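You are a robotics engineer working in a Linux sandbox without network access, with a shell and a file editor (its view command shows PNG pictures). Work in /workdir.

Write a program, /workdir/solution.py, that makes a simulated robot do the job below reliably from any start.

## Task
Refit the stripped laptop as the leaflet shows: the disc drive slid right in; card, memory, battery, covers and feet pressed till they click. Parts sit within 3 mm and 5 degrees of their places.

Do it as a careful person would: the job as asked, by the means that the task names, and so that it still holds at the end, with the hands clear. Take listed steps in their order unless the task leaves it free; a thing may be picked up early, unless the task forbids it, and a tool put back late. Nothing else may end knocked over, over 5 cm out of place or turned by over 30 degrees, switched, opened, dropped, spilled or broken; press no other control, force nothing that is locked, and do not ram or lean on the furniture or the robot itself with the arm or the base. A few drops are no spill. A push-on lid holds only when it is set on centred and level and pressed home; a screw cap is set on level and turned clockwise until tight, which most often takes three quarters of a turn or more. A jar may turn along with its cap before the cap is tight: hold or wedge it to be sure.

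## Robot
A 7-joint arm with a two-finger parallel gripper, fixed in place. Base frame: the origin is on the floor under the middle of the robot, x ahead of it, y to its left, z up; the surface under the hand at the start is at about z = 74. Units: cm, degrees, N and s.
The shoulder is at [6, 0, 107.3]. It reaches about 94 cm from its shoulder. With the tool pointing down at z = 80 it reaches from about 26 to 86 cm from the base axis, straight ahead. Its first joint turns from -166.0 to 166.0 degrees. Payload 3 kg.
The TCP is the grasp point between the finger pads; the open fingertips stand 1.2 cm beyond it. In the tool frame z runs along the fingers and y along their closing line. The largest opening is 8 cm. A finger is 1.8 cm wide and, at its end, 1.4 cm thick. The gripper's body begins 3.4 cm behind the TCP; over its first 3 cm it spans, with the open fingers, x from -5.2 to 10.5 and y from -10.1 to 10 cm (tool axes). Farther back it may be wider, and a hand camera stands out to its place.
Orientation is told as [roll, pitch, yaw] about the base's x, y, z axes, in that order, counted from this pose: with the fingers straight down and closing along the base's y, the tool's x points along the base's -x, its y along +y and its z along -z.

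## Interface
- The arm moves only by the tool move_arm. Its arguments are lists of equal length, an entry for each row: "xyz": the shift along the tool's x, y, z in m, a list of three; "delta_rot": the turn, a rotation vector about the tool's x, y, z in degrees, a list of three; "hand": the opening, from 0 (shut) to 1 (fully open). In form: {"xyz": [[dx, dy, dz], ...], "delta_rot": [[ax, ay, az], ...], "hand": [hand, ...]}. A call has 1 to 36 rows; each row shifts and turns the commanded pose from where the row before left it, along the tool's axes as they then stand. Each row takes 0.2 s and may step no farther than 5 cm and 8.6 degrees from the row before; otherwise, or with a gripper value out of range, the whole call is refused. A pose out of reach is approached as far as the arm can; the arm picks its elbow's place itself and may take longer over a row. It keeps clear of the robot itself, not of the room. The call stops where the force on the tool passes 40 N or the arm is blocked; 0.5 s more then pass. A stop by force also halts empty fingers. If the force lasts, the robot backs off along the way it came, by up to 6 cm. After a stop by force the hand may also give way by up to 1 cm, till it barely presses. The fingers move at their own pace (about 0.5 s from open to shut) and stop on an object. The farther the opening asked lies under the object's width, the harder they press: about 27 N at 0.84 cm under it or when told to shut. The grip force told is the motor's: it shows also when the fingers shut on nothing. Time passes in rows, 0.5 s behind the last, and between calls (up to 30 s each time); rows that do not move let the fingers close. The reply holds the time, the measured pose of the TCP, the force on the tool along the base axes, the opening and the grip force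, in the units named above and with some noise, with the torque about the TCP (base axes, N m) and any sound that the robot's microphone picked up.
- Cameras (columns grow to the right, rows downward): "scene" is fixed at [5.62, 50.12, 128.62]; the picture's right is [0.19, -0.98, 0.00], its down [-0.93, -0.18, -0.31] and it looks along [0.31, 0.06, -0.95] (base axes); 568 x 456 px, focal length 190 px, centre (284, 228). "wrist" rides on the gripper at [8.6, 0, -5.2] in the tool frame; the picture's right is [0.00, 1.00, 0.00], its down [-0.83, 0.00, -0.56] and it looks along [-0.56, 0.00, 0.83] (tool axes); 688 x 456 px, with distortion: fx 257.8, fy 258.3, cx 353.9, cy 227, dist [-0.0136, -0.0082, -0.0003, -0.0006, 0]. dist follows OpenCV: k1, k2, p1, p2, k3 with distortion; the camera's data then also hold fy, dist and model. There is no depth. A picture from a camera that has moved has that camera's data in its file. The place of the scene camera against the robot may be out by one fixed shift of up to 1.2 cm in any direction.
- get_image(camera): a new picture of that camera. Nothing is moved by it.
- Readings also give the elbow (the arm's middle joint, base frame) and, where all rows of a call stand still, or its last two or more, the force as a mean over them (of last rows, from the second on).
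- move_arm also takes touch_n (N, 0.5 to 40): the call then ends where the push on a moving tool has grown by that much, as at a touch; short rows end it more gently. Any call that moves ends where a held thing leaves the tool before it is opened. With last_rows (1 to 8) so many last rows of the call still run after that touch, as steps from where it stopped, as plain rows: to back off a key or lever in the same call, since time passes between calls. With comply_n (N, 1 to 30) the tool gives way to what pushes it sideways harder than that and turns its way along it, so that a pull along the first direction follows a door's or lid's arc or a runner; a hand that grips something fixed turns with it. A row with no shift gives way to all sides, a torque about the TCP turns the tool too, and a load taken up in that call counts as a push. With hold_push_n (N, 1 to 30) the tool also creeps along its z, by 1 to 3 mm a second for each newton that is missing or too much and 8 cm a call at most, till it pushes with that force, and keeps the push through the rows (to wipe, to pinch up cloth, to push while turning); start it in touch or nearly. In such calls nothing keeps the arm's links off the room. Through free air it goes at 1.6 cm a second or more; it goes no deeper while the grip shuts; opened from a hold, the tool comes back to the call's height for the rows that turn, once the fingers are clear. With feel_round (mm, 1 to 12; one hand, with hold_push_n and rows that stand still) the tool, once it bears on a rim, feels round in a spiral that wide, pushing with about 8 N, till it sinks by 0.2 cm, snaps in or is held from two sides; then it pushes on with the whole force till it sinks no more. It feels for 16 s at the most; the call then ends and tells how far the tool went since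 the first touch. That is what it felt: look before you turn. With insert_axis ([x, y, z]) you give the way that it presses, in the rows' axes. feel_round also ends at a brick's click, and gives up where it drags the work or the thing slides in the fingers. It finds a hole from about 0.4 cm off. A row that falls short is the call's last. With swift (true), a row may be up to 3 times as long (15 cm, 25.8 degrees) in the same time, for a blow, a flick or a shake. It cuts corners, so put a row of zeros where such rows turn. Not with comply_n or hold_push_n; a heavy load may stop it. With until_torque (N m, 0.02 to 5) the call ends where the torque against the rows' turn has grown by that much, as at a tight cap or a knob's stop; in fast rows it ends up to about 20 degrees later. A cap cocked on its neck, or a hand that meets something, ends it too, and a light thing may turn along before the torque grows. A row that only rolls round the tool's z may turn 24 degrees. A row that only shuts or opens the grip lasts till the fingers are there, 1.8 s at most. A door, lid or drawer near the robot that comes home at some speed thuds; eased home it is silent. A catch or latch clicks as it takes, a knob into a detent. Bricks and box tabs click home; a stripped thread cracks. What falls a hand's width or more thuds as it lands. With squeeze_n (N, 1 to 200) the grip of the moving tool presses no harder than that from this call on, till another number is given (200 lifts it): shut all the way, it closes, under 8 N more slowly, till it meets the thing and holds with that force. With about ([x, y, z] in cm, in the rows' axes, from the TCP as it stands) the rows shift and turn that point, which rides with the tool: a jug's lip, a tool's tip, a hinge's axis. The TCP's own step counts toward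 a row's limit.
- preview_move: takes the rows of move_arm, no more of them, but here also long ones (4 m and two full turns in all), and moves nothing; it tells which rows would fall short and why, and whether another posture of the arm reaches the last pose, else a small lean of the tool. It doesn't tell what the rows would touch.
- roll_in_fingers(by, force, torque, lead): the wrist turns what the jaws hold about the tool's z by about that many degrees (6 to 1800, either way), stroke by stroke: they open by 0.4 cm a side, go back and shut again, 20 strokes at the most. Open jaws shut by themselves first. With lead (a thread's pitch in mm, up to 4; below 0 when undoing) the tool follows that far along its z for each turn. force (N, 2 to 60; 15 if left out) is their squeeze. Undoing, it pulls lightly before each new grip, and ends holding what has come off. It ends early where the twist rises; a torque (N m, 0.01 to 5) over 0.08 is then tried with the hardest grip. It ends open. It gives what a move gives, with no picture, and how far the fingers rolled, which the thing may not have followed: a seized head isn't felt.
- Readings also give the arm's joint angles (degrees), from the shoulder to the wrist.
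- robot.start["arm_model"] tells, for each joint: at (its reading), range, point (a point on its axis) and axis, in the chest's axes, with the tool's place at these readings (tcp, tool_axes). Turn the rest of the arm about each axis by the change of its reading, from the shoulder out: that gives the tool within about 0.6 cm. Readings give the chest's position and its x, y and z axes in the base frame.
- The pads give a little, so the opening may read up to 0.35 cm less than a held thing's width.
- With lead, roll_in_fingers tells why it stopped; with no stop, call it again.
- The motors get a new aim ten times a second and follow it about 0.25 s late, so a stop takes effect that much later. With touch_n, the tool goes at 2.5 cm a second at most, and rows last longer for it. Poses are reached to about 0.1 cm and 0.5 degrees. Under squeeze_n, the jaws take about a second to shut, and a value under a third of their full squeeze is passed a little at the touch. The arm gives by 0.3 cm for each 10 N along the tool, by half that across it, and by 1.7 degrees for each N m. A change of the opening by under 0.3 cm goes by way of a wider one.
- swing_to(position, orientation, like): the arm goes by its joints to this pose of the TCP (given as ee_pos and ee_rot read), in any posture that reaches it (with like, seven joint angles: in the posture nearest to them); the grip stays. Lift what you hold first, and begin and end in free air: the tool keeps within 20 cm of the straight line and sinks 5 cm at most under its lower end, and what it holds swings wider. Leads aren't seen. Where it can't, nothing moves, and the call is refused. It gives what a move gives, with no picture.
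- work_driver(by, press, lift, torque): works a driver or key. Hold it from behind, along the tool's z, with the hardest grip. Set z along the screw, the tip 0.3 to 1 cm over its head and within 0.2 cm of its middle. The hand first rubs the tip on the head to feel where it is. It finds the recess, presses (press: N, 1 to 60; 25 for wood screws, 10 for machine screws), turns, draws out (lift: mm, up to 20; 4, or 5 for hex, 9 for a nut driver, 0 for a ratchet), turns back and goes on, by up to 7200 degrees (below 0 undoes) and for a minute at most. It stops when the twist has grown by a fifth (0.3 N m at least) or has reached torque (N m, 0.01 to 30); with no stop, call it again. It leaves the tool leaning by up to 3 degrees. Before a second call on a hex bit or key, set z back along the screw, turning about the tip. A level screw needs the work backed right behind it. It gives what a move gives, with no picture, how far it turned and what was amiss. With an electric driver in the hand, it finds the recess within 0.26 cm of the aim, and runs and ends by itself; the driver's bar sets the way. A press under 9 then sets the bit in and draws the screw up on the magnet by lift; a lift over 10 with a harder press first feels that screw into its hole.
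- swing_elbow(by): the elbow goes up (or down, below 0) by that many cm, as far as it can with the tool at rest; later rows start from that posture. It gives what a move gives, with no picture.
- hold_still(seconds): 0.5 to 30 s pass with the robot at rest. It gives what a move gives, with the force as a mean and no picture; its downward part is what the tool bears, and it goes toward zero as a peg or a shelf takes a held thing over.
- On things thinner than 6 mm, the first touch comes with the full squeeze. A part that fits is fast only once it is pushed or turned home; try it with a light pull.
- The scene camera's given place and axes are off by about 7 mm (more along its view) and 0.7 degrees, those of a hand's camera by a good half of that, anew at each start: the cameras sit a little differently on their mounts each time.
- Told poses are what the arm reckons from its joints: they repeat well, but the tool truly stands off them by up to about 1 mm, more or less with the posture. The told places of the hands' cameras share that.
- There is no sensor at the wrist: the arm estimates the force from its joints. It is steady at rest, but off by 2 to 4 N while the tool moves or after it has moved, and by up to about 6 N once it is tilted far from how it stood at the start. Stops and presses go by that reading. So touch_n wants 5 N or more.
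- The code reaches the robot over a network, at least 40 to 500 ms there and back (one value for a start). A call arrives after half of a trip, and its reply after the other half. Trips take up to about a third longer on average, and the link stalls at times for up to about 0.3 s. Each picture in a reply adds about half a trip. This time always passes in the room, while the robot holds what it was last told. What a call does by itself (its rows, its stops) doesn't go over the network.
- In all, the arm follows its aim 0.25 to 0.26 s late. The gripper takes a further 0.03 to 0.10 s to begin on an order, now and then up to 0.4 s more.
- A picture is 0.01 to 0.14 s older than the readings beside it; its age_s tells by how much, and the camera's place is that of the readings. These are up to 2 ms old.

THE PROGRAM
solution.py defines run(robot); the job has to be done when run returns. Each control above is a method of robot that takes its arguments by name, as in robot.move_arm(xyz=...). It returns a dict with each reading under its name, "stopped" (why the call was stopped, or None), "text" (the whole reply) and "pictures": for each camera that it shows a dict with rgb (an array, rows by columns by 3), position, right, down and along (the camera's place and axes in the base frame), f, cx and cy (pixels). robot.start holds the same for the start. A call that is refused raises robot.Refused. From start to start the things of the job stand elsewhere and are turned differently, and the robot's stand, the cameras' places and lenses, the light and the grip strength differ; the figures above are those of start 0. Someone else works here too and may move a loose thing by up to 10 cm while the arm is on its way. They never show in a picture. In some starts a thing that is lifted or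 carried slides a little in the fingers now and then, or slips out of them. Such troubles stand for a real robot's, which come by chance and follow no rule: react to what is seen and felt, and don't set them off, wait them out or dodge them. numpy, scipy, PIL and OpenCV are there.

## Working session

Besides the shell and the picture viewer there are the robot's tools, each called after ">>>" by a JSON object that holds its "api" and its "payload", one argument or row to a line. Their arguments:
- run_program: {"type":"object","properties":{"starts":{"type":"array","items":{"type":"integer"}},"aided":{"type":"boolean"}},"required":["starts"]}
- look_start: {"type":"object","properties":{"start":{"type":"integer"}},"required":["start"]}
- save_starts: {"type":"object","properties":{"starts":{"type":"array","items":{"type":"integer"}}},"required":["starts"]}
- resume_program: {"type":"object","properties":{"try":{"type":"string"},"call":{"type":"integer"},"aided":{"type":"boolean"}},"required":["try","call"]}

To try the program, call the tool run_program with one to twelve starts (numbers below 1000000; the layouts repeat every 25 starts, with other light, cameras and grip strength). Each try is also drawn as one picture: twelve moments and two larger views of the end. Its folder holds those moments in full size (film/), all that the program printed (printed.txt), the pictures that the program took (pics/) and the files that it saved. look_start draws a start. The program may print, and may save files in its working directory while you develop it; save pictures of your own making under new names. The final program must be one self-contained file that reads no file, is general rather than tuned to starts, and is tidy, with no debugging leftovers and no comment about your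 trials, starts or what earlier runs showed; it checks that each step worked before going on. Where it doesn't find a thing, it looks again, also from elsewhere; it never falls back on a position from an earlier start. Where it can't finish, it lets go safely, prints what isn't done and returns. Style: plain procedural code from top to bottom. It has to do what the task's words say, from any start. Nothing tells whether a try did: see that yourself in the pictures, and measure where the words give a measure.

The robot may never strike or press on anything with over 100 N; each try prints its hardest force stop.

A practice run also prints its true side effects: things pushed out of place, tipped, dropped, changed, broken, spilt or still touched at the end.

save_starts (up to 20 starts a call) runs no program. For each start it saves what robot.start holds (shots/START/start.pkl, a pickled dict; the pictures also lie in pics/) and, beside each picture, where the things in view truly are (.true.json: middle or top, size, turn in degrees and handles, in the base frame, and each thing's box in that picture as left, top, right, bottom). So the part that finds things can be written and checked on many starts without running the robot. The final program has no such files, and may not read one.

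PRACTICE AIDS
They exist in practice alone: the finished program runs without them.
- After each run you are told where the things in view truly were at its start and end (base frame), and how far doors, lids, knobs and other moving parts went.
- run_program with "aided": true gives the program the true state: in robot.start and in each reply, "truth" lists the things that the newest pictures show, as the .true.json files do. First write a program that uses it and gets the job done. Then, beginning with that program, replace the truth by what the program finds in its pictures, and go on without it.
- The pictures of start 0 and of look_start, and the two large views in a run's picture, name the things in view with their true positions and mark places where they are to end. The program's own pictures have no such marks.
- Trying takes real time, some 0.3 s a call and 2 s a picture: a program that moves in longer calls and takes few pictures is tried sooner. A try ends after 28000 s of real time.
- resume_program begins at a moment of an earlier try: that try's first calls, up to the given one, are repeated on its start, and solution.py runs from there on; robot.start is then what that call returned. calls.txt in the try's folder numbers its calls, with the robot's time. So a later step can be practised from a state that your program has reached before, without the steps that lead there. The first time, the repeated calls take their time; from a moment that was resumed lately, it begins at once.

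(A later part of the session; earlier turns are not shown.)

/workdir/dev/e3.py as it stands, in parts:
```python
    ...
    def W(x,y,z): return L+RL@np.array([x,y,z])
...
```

View /workdir/dev/a.png

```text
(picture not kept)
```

```bash
cd /workdir; cat > dev/vis0.py <<'E'
import numpy as np, cv2, pickle, glob, os
from scipy.spatial.transform import Rotation as Rot
def rv(v): return cv2.Rodrigues(np.asarray(v,float))[0]
def load(runs):
    V={}
    for r in runs:
        for f in sorted(glob.glob(f'/workdir/runs/{r}/v_*.pkl')):
            d=pickle.load(open(f,'rb')); R=np.array([d['right'],d['down'],d['along']]).T
            u,_,w=np.linalg.svd(R); d['R0']=u@w; d['C0']=np.array(d['position']); d['R']=d['R0'];d['C']=d['C0']
            d['K']=np.array([[d['f'],0,d['cx']],[0,d['fy'],d['cy']],[0,0,1]])
            n=os.path.basename(f)[2:-4]
            if n in V: V[n+'_old']=V[n]
            V[n]=d
    return V
def proj(v,P):
    Q=(np.asarray(P,float)-v['C'])@v['R']; z=np.maximum(Q[...,2],1e-3); x=Q[...,0]/z;y=Q[...,1]/z
    k1,k2,p1,p2,k3=v['dist']; r=np.minimum(x*x+y*y,4.2); s=1+k1*r+k2*r*r
    K=v['K']
    return np.stack([K[0,0]*(x*s+2*p1*x*y+p2*(r+2*x*x))+K[0,2],K[1,1]*(y*s+p1*(r+2*y*y)+2*p2*x*y)+K[1,2]],-1)
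def rays(v,uv):
    n=cv2.undistortPointsIter(np.asarray(uv,float).reshape(-1,1,2),v['K'],v['dist'],None,None,(3,30,1e-9)).reshape(-1,2)
    return np.c_[n,np.ones(len(n))]@v['R'].T
def ortho(v,x0,x1,y0,y1,z,s,T=np.eye(4)):
    X,Y=np.meshgrid(x0+(np.arange(round((x1-x0)*s))+.5)/s,y1-(np.arange(round((y1-y0)*s))+.5)/s)
    P=np.stack([X,Y,np.full_like(X,z)],-1)@T[:3,:3].T+T[:3,3]
    uv=proj(v,P).astype(np.float32)
    return cv2.remap(v['rgb'],uv[...,0],uv[...,1],cv2.INTER_CUBIC),uv
def pose(x,y,z,yaw):
    T=np.eye(4);T[:3,:3]=rv([0,0,np.radians(yaw)]);T[:3,3]=x,y,z;return T
E
cat > dev/ba.py <<'E'
from vis0 import *
from scipy.optimize import least_squares
from scipy.spatial import cKDTree
from scipy.sparse import lil_matrix
V=load(['006_start21','007_start21'])
V={n:v for n,v in V.items() if not n.startswith('fing') and 'mean force' in v['last'] and v['C'][2]>83}
names=list(V); sift=cv2.SIFT_create(1500,contrastThreshold=0.02)
F=[]
for n in names:
    v=V[n]; d=rays(v,[[350,170]])[0]; c=v['C']+d*(76-v['C'][2])/d[2]
    im,uv=ortho(v,c[0]-16,c[0]+16,c[1]-16,c[1]+16,76,22)
    m=((uv[...,0]>8)&(uv[...,0]<680)&(uv[...,1]>8)&(uv[...,1]<310)).astype(np.uint8)
    g=(255*(cv2.cvtColor(im,cv2.COLOR_RGB2GRAY)/255)**.7).astype(np.uint8)
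    kp=[k for k in sift.detect(g,m) if k.size<12]
    kp=list({k.pt:k for k in kp}.values())
    for k in kp:k.angle=0
    kp,de=sift.compute(g,kp); p=np.array([k.pt for k in kp])-0.25
    P=np.c_[c[0]-16+(p[:,0]+.5)/22,c[1]+16-(p[:,1]+.5)/22,np.full(len(p),76)]
    F.append((P,de,proj(v,P),c))
M=[]
bf=cv2.BFMatcher()
for i in range(len(names)):
    for j in range(i):
        if np.linalg.norm(F[i][3]-F[j][3])>16 or np.linalg.norm(V[names[i]]['C']-V[names[j]]['C'])<2: continue
        ms=[a for a,b in bf.knnMatch(F[i][1],F[j][1],k=2) if a.distance<.6*b.distance and np.linalg.norm(F[i][0][a.queryIdx]-F[j][0][a.trainIdx])<3.5]
        ms=sorted(ms,key=lambda a:a.distance)[:40]
        if len(ms)>=6: M+=[(i,j,*F[i][2][a.queryIdx],*F[j][2][a.trainIdx]) for a in ms]
M=np.array(M);print(len(names),len(M))
pickle.dump((names,M),open('/workdir/dev/matches.pkl','wb'))
I,J=M[:,0].astype(int),M[:,1].astype(int)
R0=np.array([V[n]['R0'] for n in names]);C0=np.array([V[n]['C0'] for n in names]);v0=V[names[0]]
def res(x,full=False):
    K=v0['K'].copy();dist=v0['dist'].copy()
    if len(x)>6: K[0,0]+=x[6];K[1,1]+=x[7];K[0,2]+=x[8];K[1,2]+=x[9];dist[:2]+=x[10:12]/100
    R=R0@rv(np.radians(x[:3]));C=C0+R0@x[3:6]
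    w=dict(K=K,dist=dist,R=np.eye(3))
    a=np.einsum('nij,nj->ni',R[I],rays(w,M[:,2:4]));b=np.einsum('nij,nj->ni',R[J],rays(w,M[:,4:6]))
    n=np.cross(a,b);n/=np.linalg.norm(n,axis=1)[:,None]
    return ((C[I]-C[J])*n).sum(1)/((C[I,2]+C[J,2])/2-76)*10
x=np.zeros(6)
for k in (6,12):
    x=np.r_[x,np.zeros(k-len(x))]
    for fs in(.2,.03): x=least_squares(res,x,loss='cauchy',f_scale=fs,diff_step=None).x
    print(x.round(3),np.median(abs(res(x))))
E
cd dev; time python3 ba.py
```

```text
113 10504
[ 0.035 -0.259 -0.085  0.11  -0.22   0.396] 0.02242899448670873
[ 0.085 -0.283 -0.081  0.099 -0.21   0.403 -0.203 -0.339 -0.377 -0.202
 -0.159  0.065] 0.022098889495656915
real	0m33.547s
user	0m39.658s
sys	0m2.175s
```

```bash
cd /workdir/dev; cat > ba2.py <<'E'
from vis0 import *
import scipy.sparse as sp, scipy.sparse.linalg as sl
V=load(['006_start21','007_start21']); names,M=pickle.load(open('matches.pkl','rb'))
I,J=M[:,0].astype(int),M[:,1].astype(int);N=len(names)
R0=np.array([V[n]['R0'] for n in names]);C0=np.array([V[n]['C0'] for n in names]);v0=V[names[0]]
w=dict(K=v0['K'],dist=v0['dist'],R=np.eye(3));A=rays(w,M[:,2:4]);B=rays(w,M[:,4:6])
def cams(m,X,idx):
    R=Rot.from_rotvec(np.radians(X[:,:3])).as_matrix()@R0[idx]@rv(np.radians(m[:3])); return R,C0[idx]+R0[idx]@m[3:]+X[:,3:]
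def res(m,XI,XJ):
    Ri,Ci=cams(m,XI,I);Rj,Cj=cams(m,XJ,J)
    n=np.cross(np.einsum('nij,nj->ni',Ri,A),np.einsum('nij,nj->ni',Rj,B));n/=np.linalg.norm(n,axis=1)[:,None]
    return ((Ci-Cj)*n).sum(1)/((C0[I,2]+C0[J,2])/2-76)*10/0.03
m=np.array([0.035,-0.259,-0.085,0.11,-0.22,0.396]);X=np.zeros((N,6))
for it in range(12):
    r=res(m,X[I],X[J]);W=1/(1+(r/.7)**2);Jm=np.zeros((len(r),6*N+6));k=np.arange(len(r))
    for a in range(6):
        e=np.eye(6)[a]*1e-4
        Jm[:,6*N+a]=(res(m+e,X[I],X[J])-r)/1e-4;Jm[k,6*I+a]=(res(m,X[I]+e,X[J])-r)/1e-4;Jm[k,6*J+a]=(res(m,X[I],X[J]+e)-r)/1e-4
    pr=np.r_[np.tile([1/.04**2]*3+[1/.03**2]*3,N),np.zeros(6)]
    d=-np.linalg.solve(Jm.T@(Jm*W[:,None])+np.diag(pr),Jm.T@(W*r)+pr*np.r_[X.ravel(),m])
    X+=d[:-6].reshape(N,6);m+=d[-6:]
print(m.round(3),np.median(abs(r))*.03,X.std(0).round(3))
R,C=cams(m,X,np.arange(N));out={}
for i,n in enumerate(names):
    v=V[n];out[n]=dict(rgb=v['rgb'],K=v['K'],dist=v['dist'],R=R[i],C=C[i],R0=v['R0'],C0=v['C0'],n=int((I==i).sum()+(J==i).sum()))
    if n[:4] in('Lcpu','Lssd') :print(n,X[i].round(3),out[n]['n'])
pickle.dump(out,open('views21.pkl','wb'))
E
python3 ba2.py
cat > og.py <<'E'
from vis0 import *
import sys
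V=pickle.load(open('/workdir/dev/views21.pkl','rb')); TL=pose(43.5,9,74,-90)
def grid(im,x0,x1,y0,y1,s,st=1):
    im=cv2.copyMakeBorder(im,0,14,22,0,cv2.BORDER_CONSTANT,value=(255,255,255))
    for x in np.arange(np.ceil(x0/st)*st,x1,st):
        u=int(22+(x-x0)*s);cv2.putText(im,f'{x:g}',(u-6,im.shape[0]-3),0,.35,(0,0,0),1)
        for y in np.arange(np.ceil(y0/st)*st,y1,st):
            w=int((y1-y)*s);im[max(w-1,0):w+1,u-1:u+1]=(255,0,0)
    for y in np.arange(np.ceil(y0/st)*st,y1,st): cv2.putText(im,f'{y:g}',(0,int((y1-y)*s)+4),0,.35,(0,0,0),1)
    return im
def comp(x0,x1,y0,y1,z,s,T=TL,gamma=.55,k=14,st=1,V=V,mincos=0):
    c=T[:3,:3]@[(x0+x1)/2,(y0+y1)/2,z]+T[:3,3];L=[]
    for n,v in V.items():
        u=proj(v,c);d=v['C']-c;cs=d@T[:3,2]/np.linalg.norm(d)
        if 20<u[0]<668 and 10<u[1]<300 and -d@v['R'][:,2]>0 and cs>mincos: L.append((np.linalg.norm(d)/cs,n))
    ims=[]
    for _,n in sorted(L)[:k]:
        im,uv=ortho(V[n],x0,x1,y0,y1,z,s,T);im=im.astype(np.float32)
        im[(uv[...,0]<2)|(uv[...,0]>685)|(uv[...,1]<2)|(uv[...,1]>316)]=np.nan;ims.append(im)
    a=np.sort(np.array(ims),0);cnt=(~np.isnan(a)).sum(0)
    im=np.nan_to_num((np.take_along_axis(a,(cnt//2)[None].clip(0,len(a)-1),0)[0]+np.take_along_axis(a,((cnt-1)//2)[None].clip(0),0)[0])/2)
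    return grid((255*(im/255)**gamma).astype(np.uint8),x0,x1,y0,y1,s,st)
def save(rows,name='/workdir/dev/a.png'):
    R=[]
    for r in rows:
        h=max(i.shape[0] for i in r);R.append(np.hstack([cv2.copyMakeBorder(i,0,h-i.shape[0],0,0,0) for i in r]))
    w=max(i.shape[1] for i in R);cv2.imwrite(name,np.vstack([cv2.copyMakeBorder(i,0,0,0,w-i.shape[1],0) for i in R])[:,:,::-1])
E
python3 -c "
from og import *
save([[comp(-17.5,17.5,-12,12,3.2,42,k=40)]])"
```

```text
[ 0.011 -0.269 -0.085  0.115 -0.249  0.429] 0.008184058820788986 [0.012 0.008 0.013 0.014 0.011 0.014]
Lcpu_-90 [ 0.007 -0.001 -0.005 -0.     0.005 -0.008] 142
Lcpu_0 [ 0.014  0.001 -0.     0.     0.012 -0.003] 382
Lcpu_180 [ 0.015  0.001  0.007  0.003 -0.007  0.008] 514
Lcpu_90 [-0.005  0.003 -0.001 -0.005 -0.006 -0.009] 94
Lssd_-90 [-0.002 -0.001  0.022 -0.006  0.013 -0.002] 261
Lssd_0 [ 0.015  0.009 -0.009  0.003  0.024 -0.023] 130
Lssd_90 [-0.006  0.002  0.014  0.    -0.007  0.026] 224
Lcpu_180_old [-0.031  0.004 -0.034  0.02  -0.02   0.023] 170
Lcpu_90_old [ 0.004 -0.002 -0.001 -0.001  0.     0.004] 13
Lssd_180_old [0.02  0.001 0.027 0.007 0.001 0.002] 298
Lssd_90_old [ 0.004 -0.009 -0.012  0.017  0.007  0.004] 51
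```

View /workdir/dev/a.png

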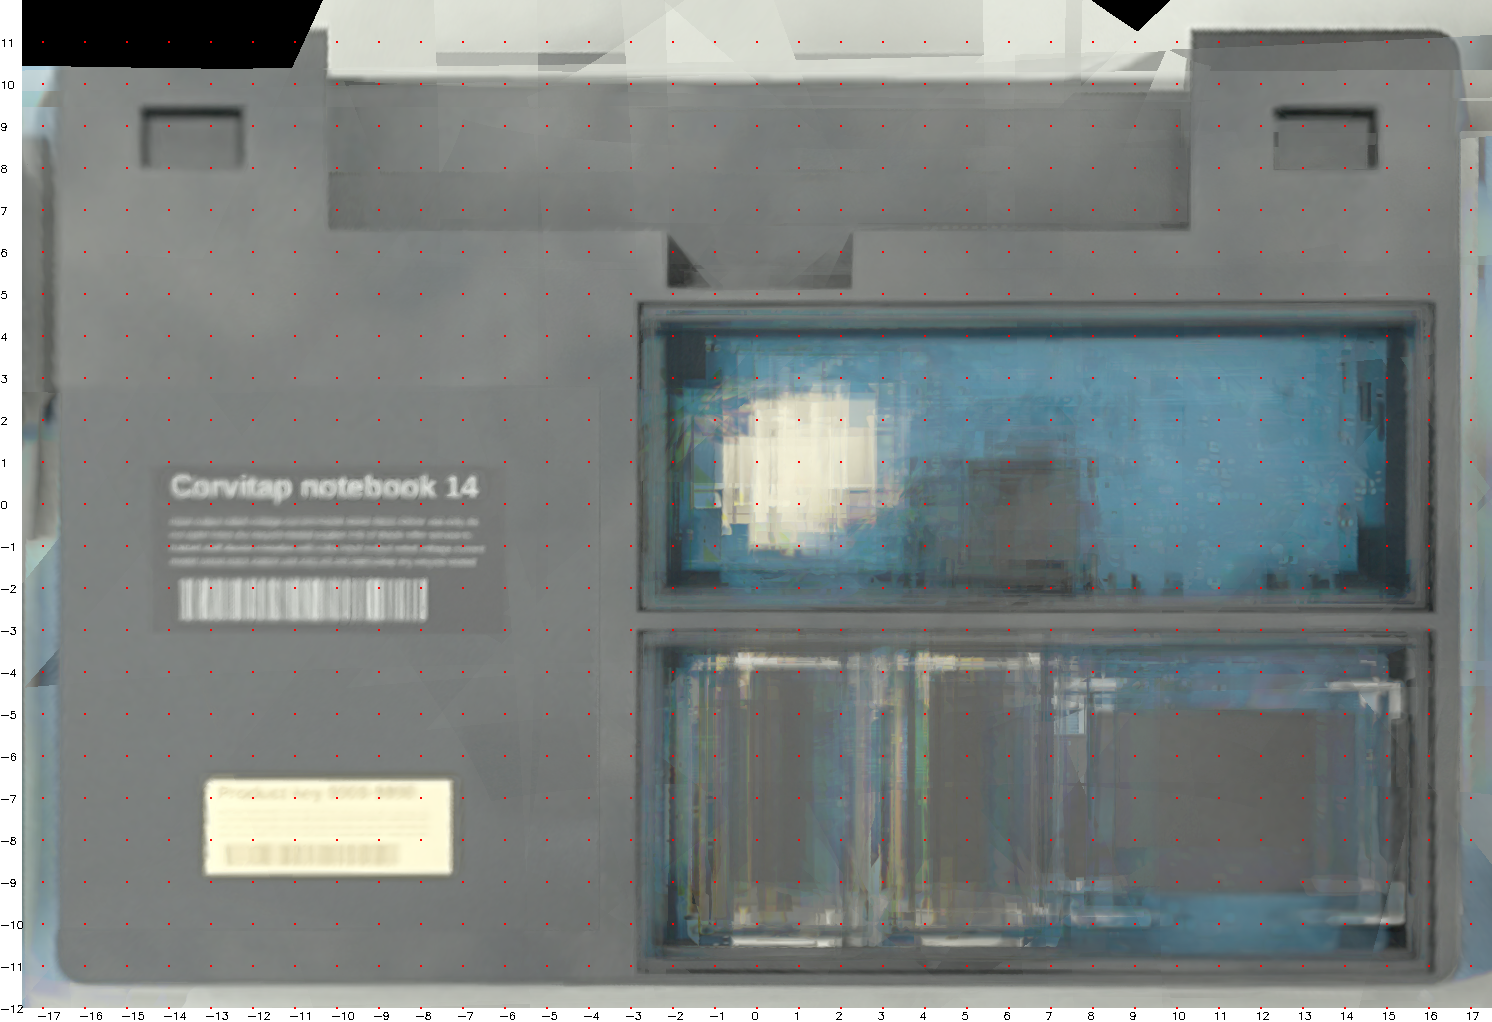

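```bash
cd /workdir/dev; sed -i 's/TL=pose(43.5,9,74,-90)/TL=pose(43.45,8.92,74,-90)/' og.py; cat >> og.py <<'E'
def crop(n,P,half,scale,T=TL,gamma=.55,V=V):
    v=V[n];u=proj(v,T[:3,:3]@P+T[:3,3]).round().astype(int)
    im=cv2.getRectSubPix(v['rgb'],(2*half[0]+1,2*half[1]+1),(int(u[0]),int(u[1])))[::-1,::-1]
    return cv2.resize((255*(im/255)**gamma).astype(np.uint8),None,fx=scale,fy=scale,interpolation=cv2.INTER_CUBIC)
def section(axis,a0,a1,u0,u1,z0,z1,s=100,T=TL,k=24,V=V,peaks=0,st=.5):
    """edges parallel to `axis` within a0..a1; map over the other axis and z"""
    U,Z=np.meshgrid(u0+(np.arange(round((u1-u0)*s))+.5)/s,z1-(np.arange(round((z1-z0)*s))+.5)/s)
    mk=lambda a,u,z:(np.stack([a+0*u,u,z] if axis=='x' else [u,a+0*u,z],-1))@T[:3,:3].T+T[:3,3]
    c=mk((a0+a1)/2,U.mean(),Z.mean());L=[]
    for n,v in V.items():
        u=proj(v,c);d=v['C']-c
        if 20<u[0]<668 and 10<u[1]<310 and -d@v['R'][:,2]>0: L.append((np.linalg.norm(d),n))
    acc=0;ws=0;sel=[n for _,n in sorted(L)[:k]];ang=[]
    for n in sel:
        d=(V[n]['C']-c)@T[:3,:3];ang.append(np.arctan2(d[1 if axis=='x' else 0],d[2]))
    ang=np.array(ang);wt=1/np.exp(-((ang[:,None]-ang)/.15)**2).sum(1)
    for n,w in zip(sel,wt):
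        im=np.log(V[n]['rgb'].astype(np.float32)+15);m=0
        for a in np.linspace(a0,a1,7):
            uv=proj(V[n],mk(a,U,Z)).astype(np.float32);m=m+cv2.remap(im,uv[...,0],uv[...,1],cv2.INTER_CUBIC)/7
        m=cv2.GaussianBlur(m,(0,0),s/70);g=np.sqrt((np.array(np.gradient(m,axis=(0,1)))**2).sum((0,3)))*s/25
        ok=(uv[...,1]<316)&(uv[...,1]>2)&(uv[...,0]>2)&(uv[...,0]<685)
        acc=acc+w*ok*g/(cv2.dilate(g,np.ones((s//6|1,s//6|1)))+.05);ws=ws+w*ok
    E=acc/(ws+1e-6)
    if peaks:
        E2=cv2.GaussianBlur(E,(0,0),1.5);pk=np.argwhere(E2==cv2.dilate(E2,np.ones((9,9))));pk=sorted(pk,key=lambda p:-E2[tuple(p)])[:peaks]
        print(' '.join(f'({U[i,j]:.2f},{Z[i,j]:.2f}|{E2[i,j]*10:.0f})' for i,j in sorted(pk,key=lambda p:p[1])))
    im=np.repeat((255*np.clip(E/E.max(),0,1)**2).astype(np.uint8)[...,None],3,2)
    return grid(im,u0,u1,z0,z1,s,st)
E
python3 -c "
from og import *
save([[crop('Lcpu_0',[3.5,0.3,1.5],(125,70),3),crop('Lcpu_180',[3.5,0.3,1.5],(125,70),3)],[crop('Lfan_-90',[10,0.5,1.5],(125,90),3),crop('Lssd_180',[8.5,-7,1.5],(125,90),3)]])"
```

```text
Traceback (most recent call last):
  File "<string>", line 3, in <module>
    save([[crop('Lcpu_0',[3.5,0.3,1.5],(125,70),3),crop('Lcpu_180',[3.5,0.3,1.5],(125,70),3)],[crop('Lfan_-90',[10,0.5,1.5],(125,90),3),crop('Lssd_180',[8.5,-7,1.5],(125,90),3)]])
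                                                                                                                                        ~~~~^^^^^^^^^^^^^^^^^^^^^^^^^^^^^^^^^^^^
  File "/workdir/dev/og.py", line 30, in crop
    v=V[n];u=proj(v,T[:3,:3]@P+T[:3,3]).round().astype(int)
      ~^^^
KeyError: 'Lssd_180'
```

View /workdir/dev/a.png

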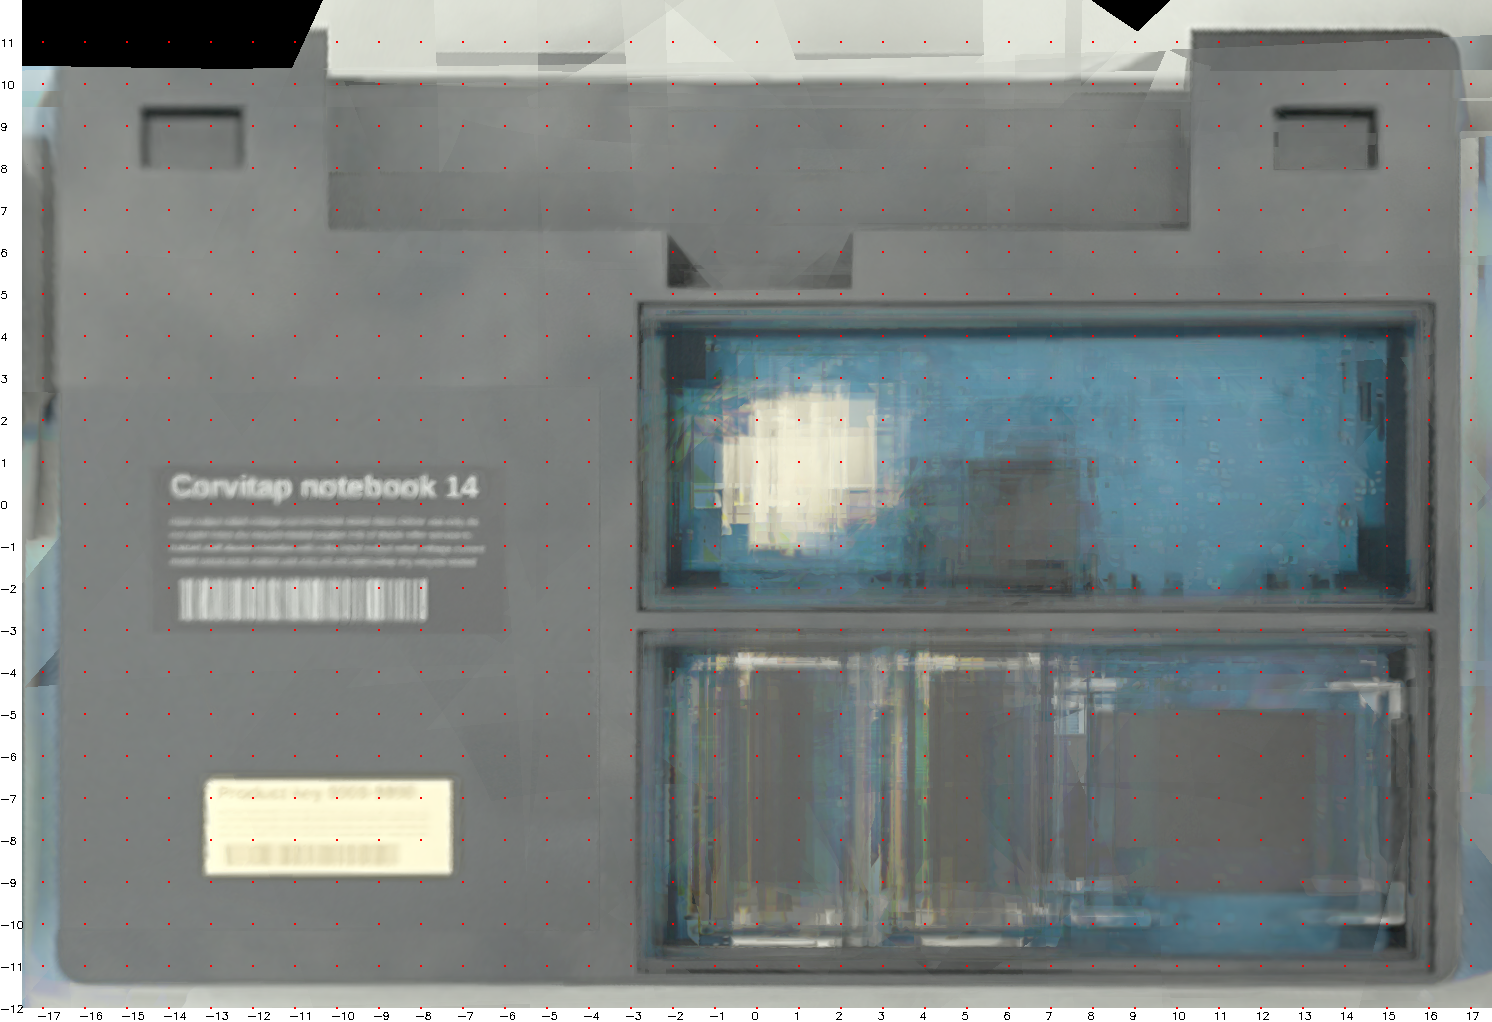

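```bash
cd /workdir/dev; sed -i '2a if os.path.exists("/workdir/dev/a.png"): os.remove("/workdir/dev/a.png")' og.py; python3 -c "
from og import *
save([[crop('Lcpu_0',[3.5,0.3,1.5],(125,70),3),crop('Lcpu_180',[3.5,0.3,1.5],(125,70),3)],[crop('Lfan_-90',[10,0.5,1.5],(125,90),3),crop('Lssd_90',[9.5,-7,1.5],(125,90),3)]])"
```

```text
(no output)
```

View /workdir/dev/a.png

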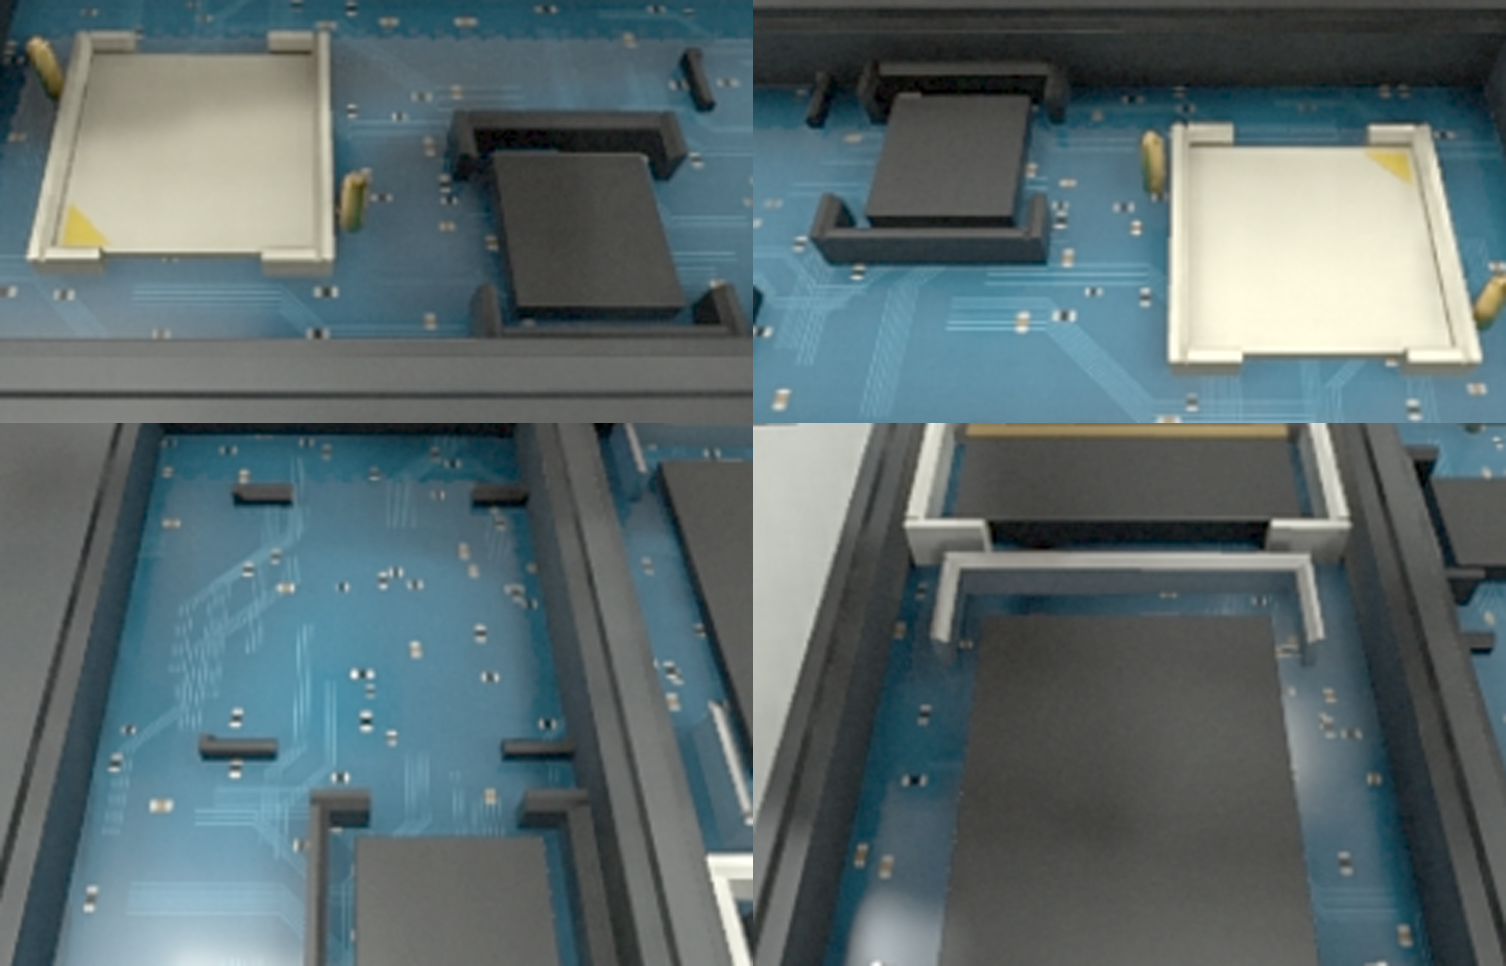

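```bash
cd /workdir/dev; python3 -c "
from og import *
S=lambda *a,**k:section(*a,s=80,st=1,**k)
save([[S('y',-0.8,1.5,-3.5,4.2,0.6,3.5,peaks=14),S('y',-1.3,0.2,4.2,8.2,0.6,3.5,peaks=5),S('x',5.3,7,-3.6,2,0.6,3.5,peaks=12)],
[S('y',-8.5,-5.5,-3.5,16.8,0.6,3.5,peaks=30)],
[S('x',4,6,-11.8,-2.4,0.6,3.5,peaks=16),S('x',7.8,8.8,-11.8,-2.4,0.6,3.5,peaks=16)],
[comp(-2.5,15.8,-11,4.5,1.6,50),comp(7,15,-3,4,1.2,50)]
])"
```

```text
(-2.94,3.21|6) (-2.62,2.96|6) (-1.47,2.11|5) (-1.29,2.24|8) (-1.14,1.87|5) (-1.07,2.06|6) (-1.02,1.97|6) (1.84,2.23|5) (2.52,2.17|5) (2.54,1.99|6) (2.66,2.06|5) (2.83,2.26|8) (2.83,1.78|6) (3.27,1.71|6)
(5.18,2.19|7) (7.37,2.19|7) (7.37,1.76|5) (7.64,2.04|5) (8.08,2.91|5)
(-3.36,2.67|7) (-3.22,2.96|7) (-2.54,3.18|6) (-2.23,2.94|6) (-1.86,2.37|6) (-1.84,1.91|6) (-1.54,2.21|6) (0.88,2.22|7) (1.21,2.36|7) (1.29,2.24|7) (1.34,2.58|7) (1.44,2.47|7)
(-2.72,3.38|6) (-2.64,2.94|6) (-2.42,3.37|6) (-1.24,2.32|8) (-1.02,2.49|6) (-0.96,2.33|8) (-0.88,2.64|6) (-0.81,2.42|6) (-0.76,2.33|6) (-0.42,2.34|8) (1.86,2.29|7) (3.36,1.81|6) (3.37,2.32|8) (3.59,2.64|6) (3.64,2.33|8) (3.78,2.24|6) (3.84,2.34|7) (4.18,2.34|8) (6.47,2.32|7) (7.39,2.48|7) (7.48,2.57|6) (7.62,2.33|7) (8.36,2.07|7) (14.76,2.08|7) (15.43,2.54|6) (15.64,1.42|6) (15.74,2.72|6) (15.77,2.93|6) (16.08,3.21|6) (16.64,3.22|7)
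(-11.63,1.91|6) (-11.42,3.22|6) (-11.13,3.22|6) (-11.08,3.03|6) (-10.79,2.98|6) (-10.71,2.67|8) (-10.51,2.79|6) (-10.42,2.53|7) (-10.02,2.33|6) (-4.03,2.34|6) (-3.63,2.52|7) (-3.52,2.38|6) (-3.48,2.81|6) (-3.34,2.67|7) (-3.22,2.94|6) (-2.91,3.18|6)
(-11.41,3.22|7) (-11.13,3.22|6) (-10.82,2.97|6) (-10.76,1.84|6) (-9.99,2.52|8) (-9.97,3.29|6) (-9.89,2.58|6) (-9.89,2.27|6) (-9.78,2.33|8) (-4.29,2.32|7) (-4.06,2.49|7) (-3.47,3.44|6) (-2.99,1.03|6) (-2.73,2.53|6) (-2.73,2.83|6) (-2.54,3.21|6)
```

View /workdir/dev/a.png

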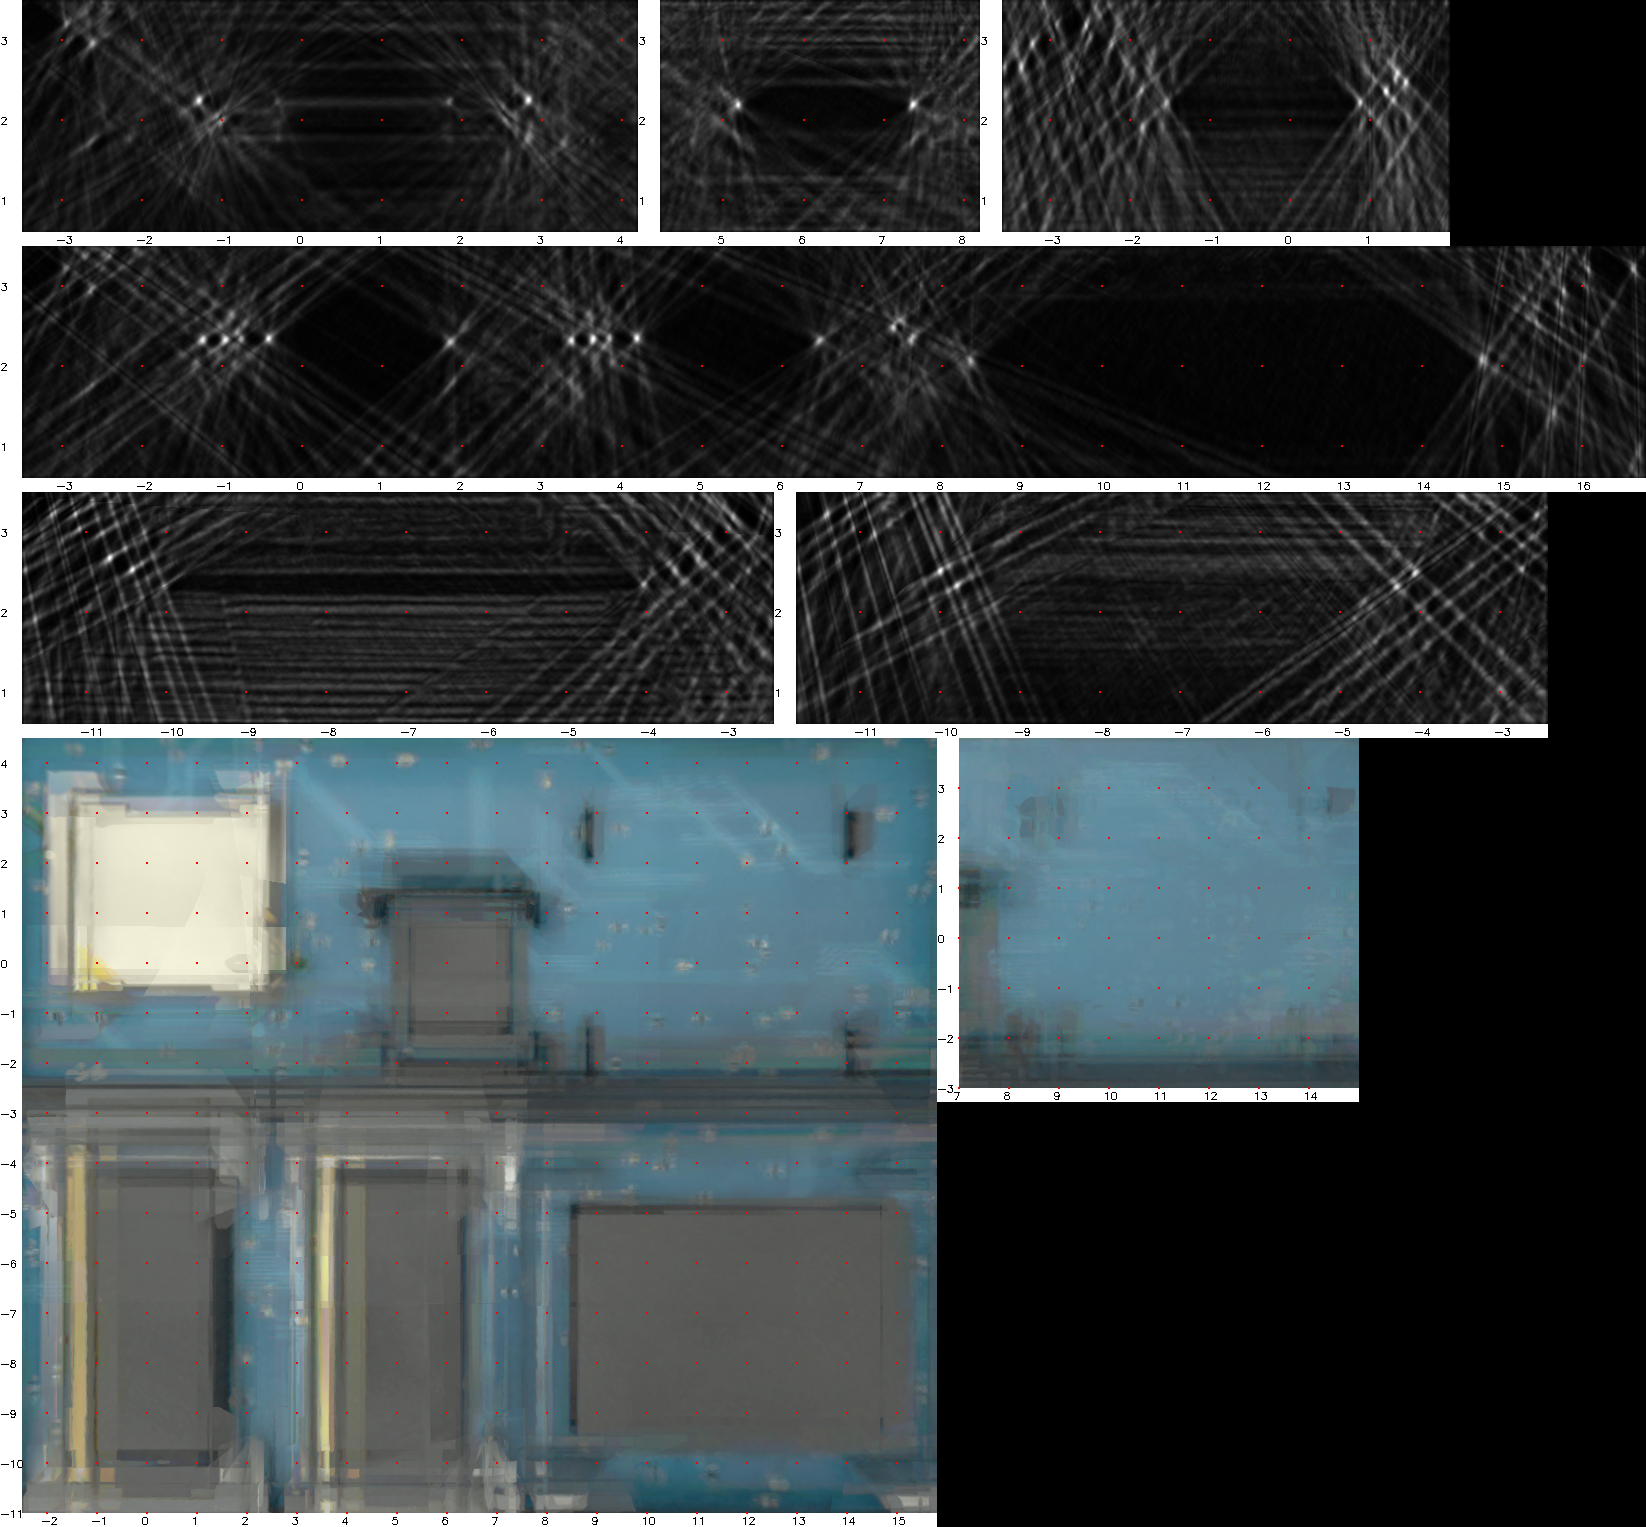

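```bash
cd /workdir/dev; sed -i 's/TL=pose(43.45,8.92,74,-90)/TL=pose(43.42,8.95,74.015,-90)/' og.py; cat >> og.py <<'E'
o=lambda x,y,z,a:pose(x-.07,y-.05,z+.015,a)
TP=dict(cpu=o(31.2,-14.4,75.3,-89),pipe=o(58.75,40.3,75.3,-90),fan=o(31.3,-22.5,75.3,-90),ssd=o(40.7,-29.2,75.3,0),drive=o(36.5,37.1,75.5,-90),card=o(31.3,-30,75.3,-90),mem=o(40.1,-14.6,75.3,-84),bat=o(36.1,58.1,74.15,-157),vent=o(49.7,37.2,75.3,-90),plain=o(56.6,-21.5,75.3,-92),foot=o(33,-36.9,74,-137))
E
python3 -c "
from og import *
C=lambda n,a,b,z,s,**k:comp(-a,a,-b,b,z,s,TP[n],**k)
save([[C('cpu',2.2,2.2,.25,70,k=5),C('card',2,2,.3,70,k=6),C('mem',2,3.8,.25,50,k=5),C('fan',2.9,2.9,1,55,k=5),C('ssd',4.4,3.2,.8,50,k=5)],
[C('pipe',8.6,3.2,.6,55,k=5),comp(8,15,-2.6,4,1.95,55,k=6),comp(-2.5,3.8,-1.2,3.6,2.3,55,k=8)],
[C('drive',7.2,7.2,1.25,36,k=4),C('bat',11,3,1.9,36,k=4)],[C('vent',10,4.5,.25,36,k=4),C('plain',10,4.5,.25,36,k=4)]
])"
```

```text
(no output)
```

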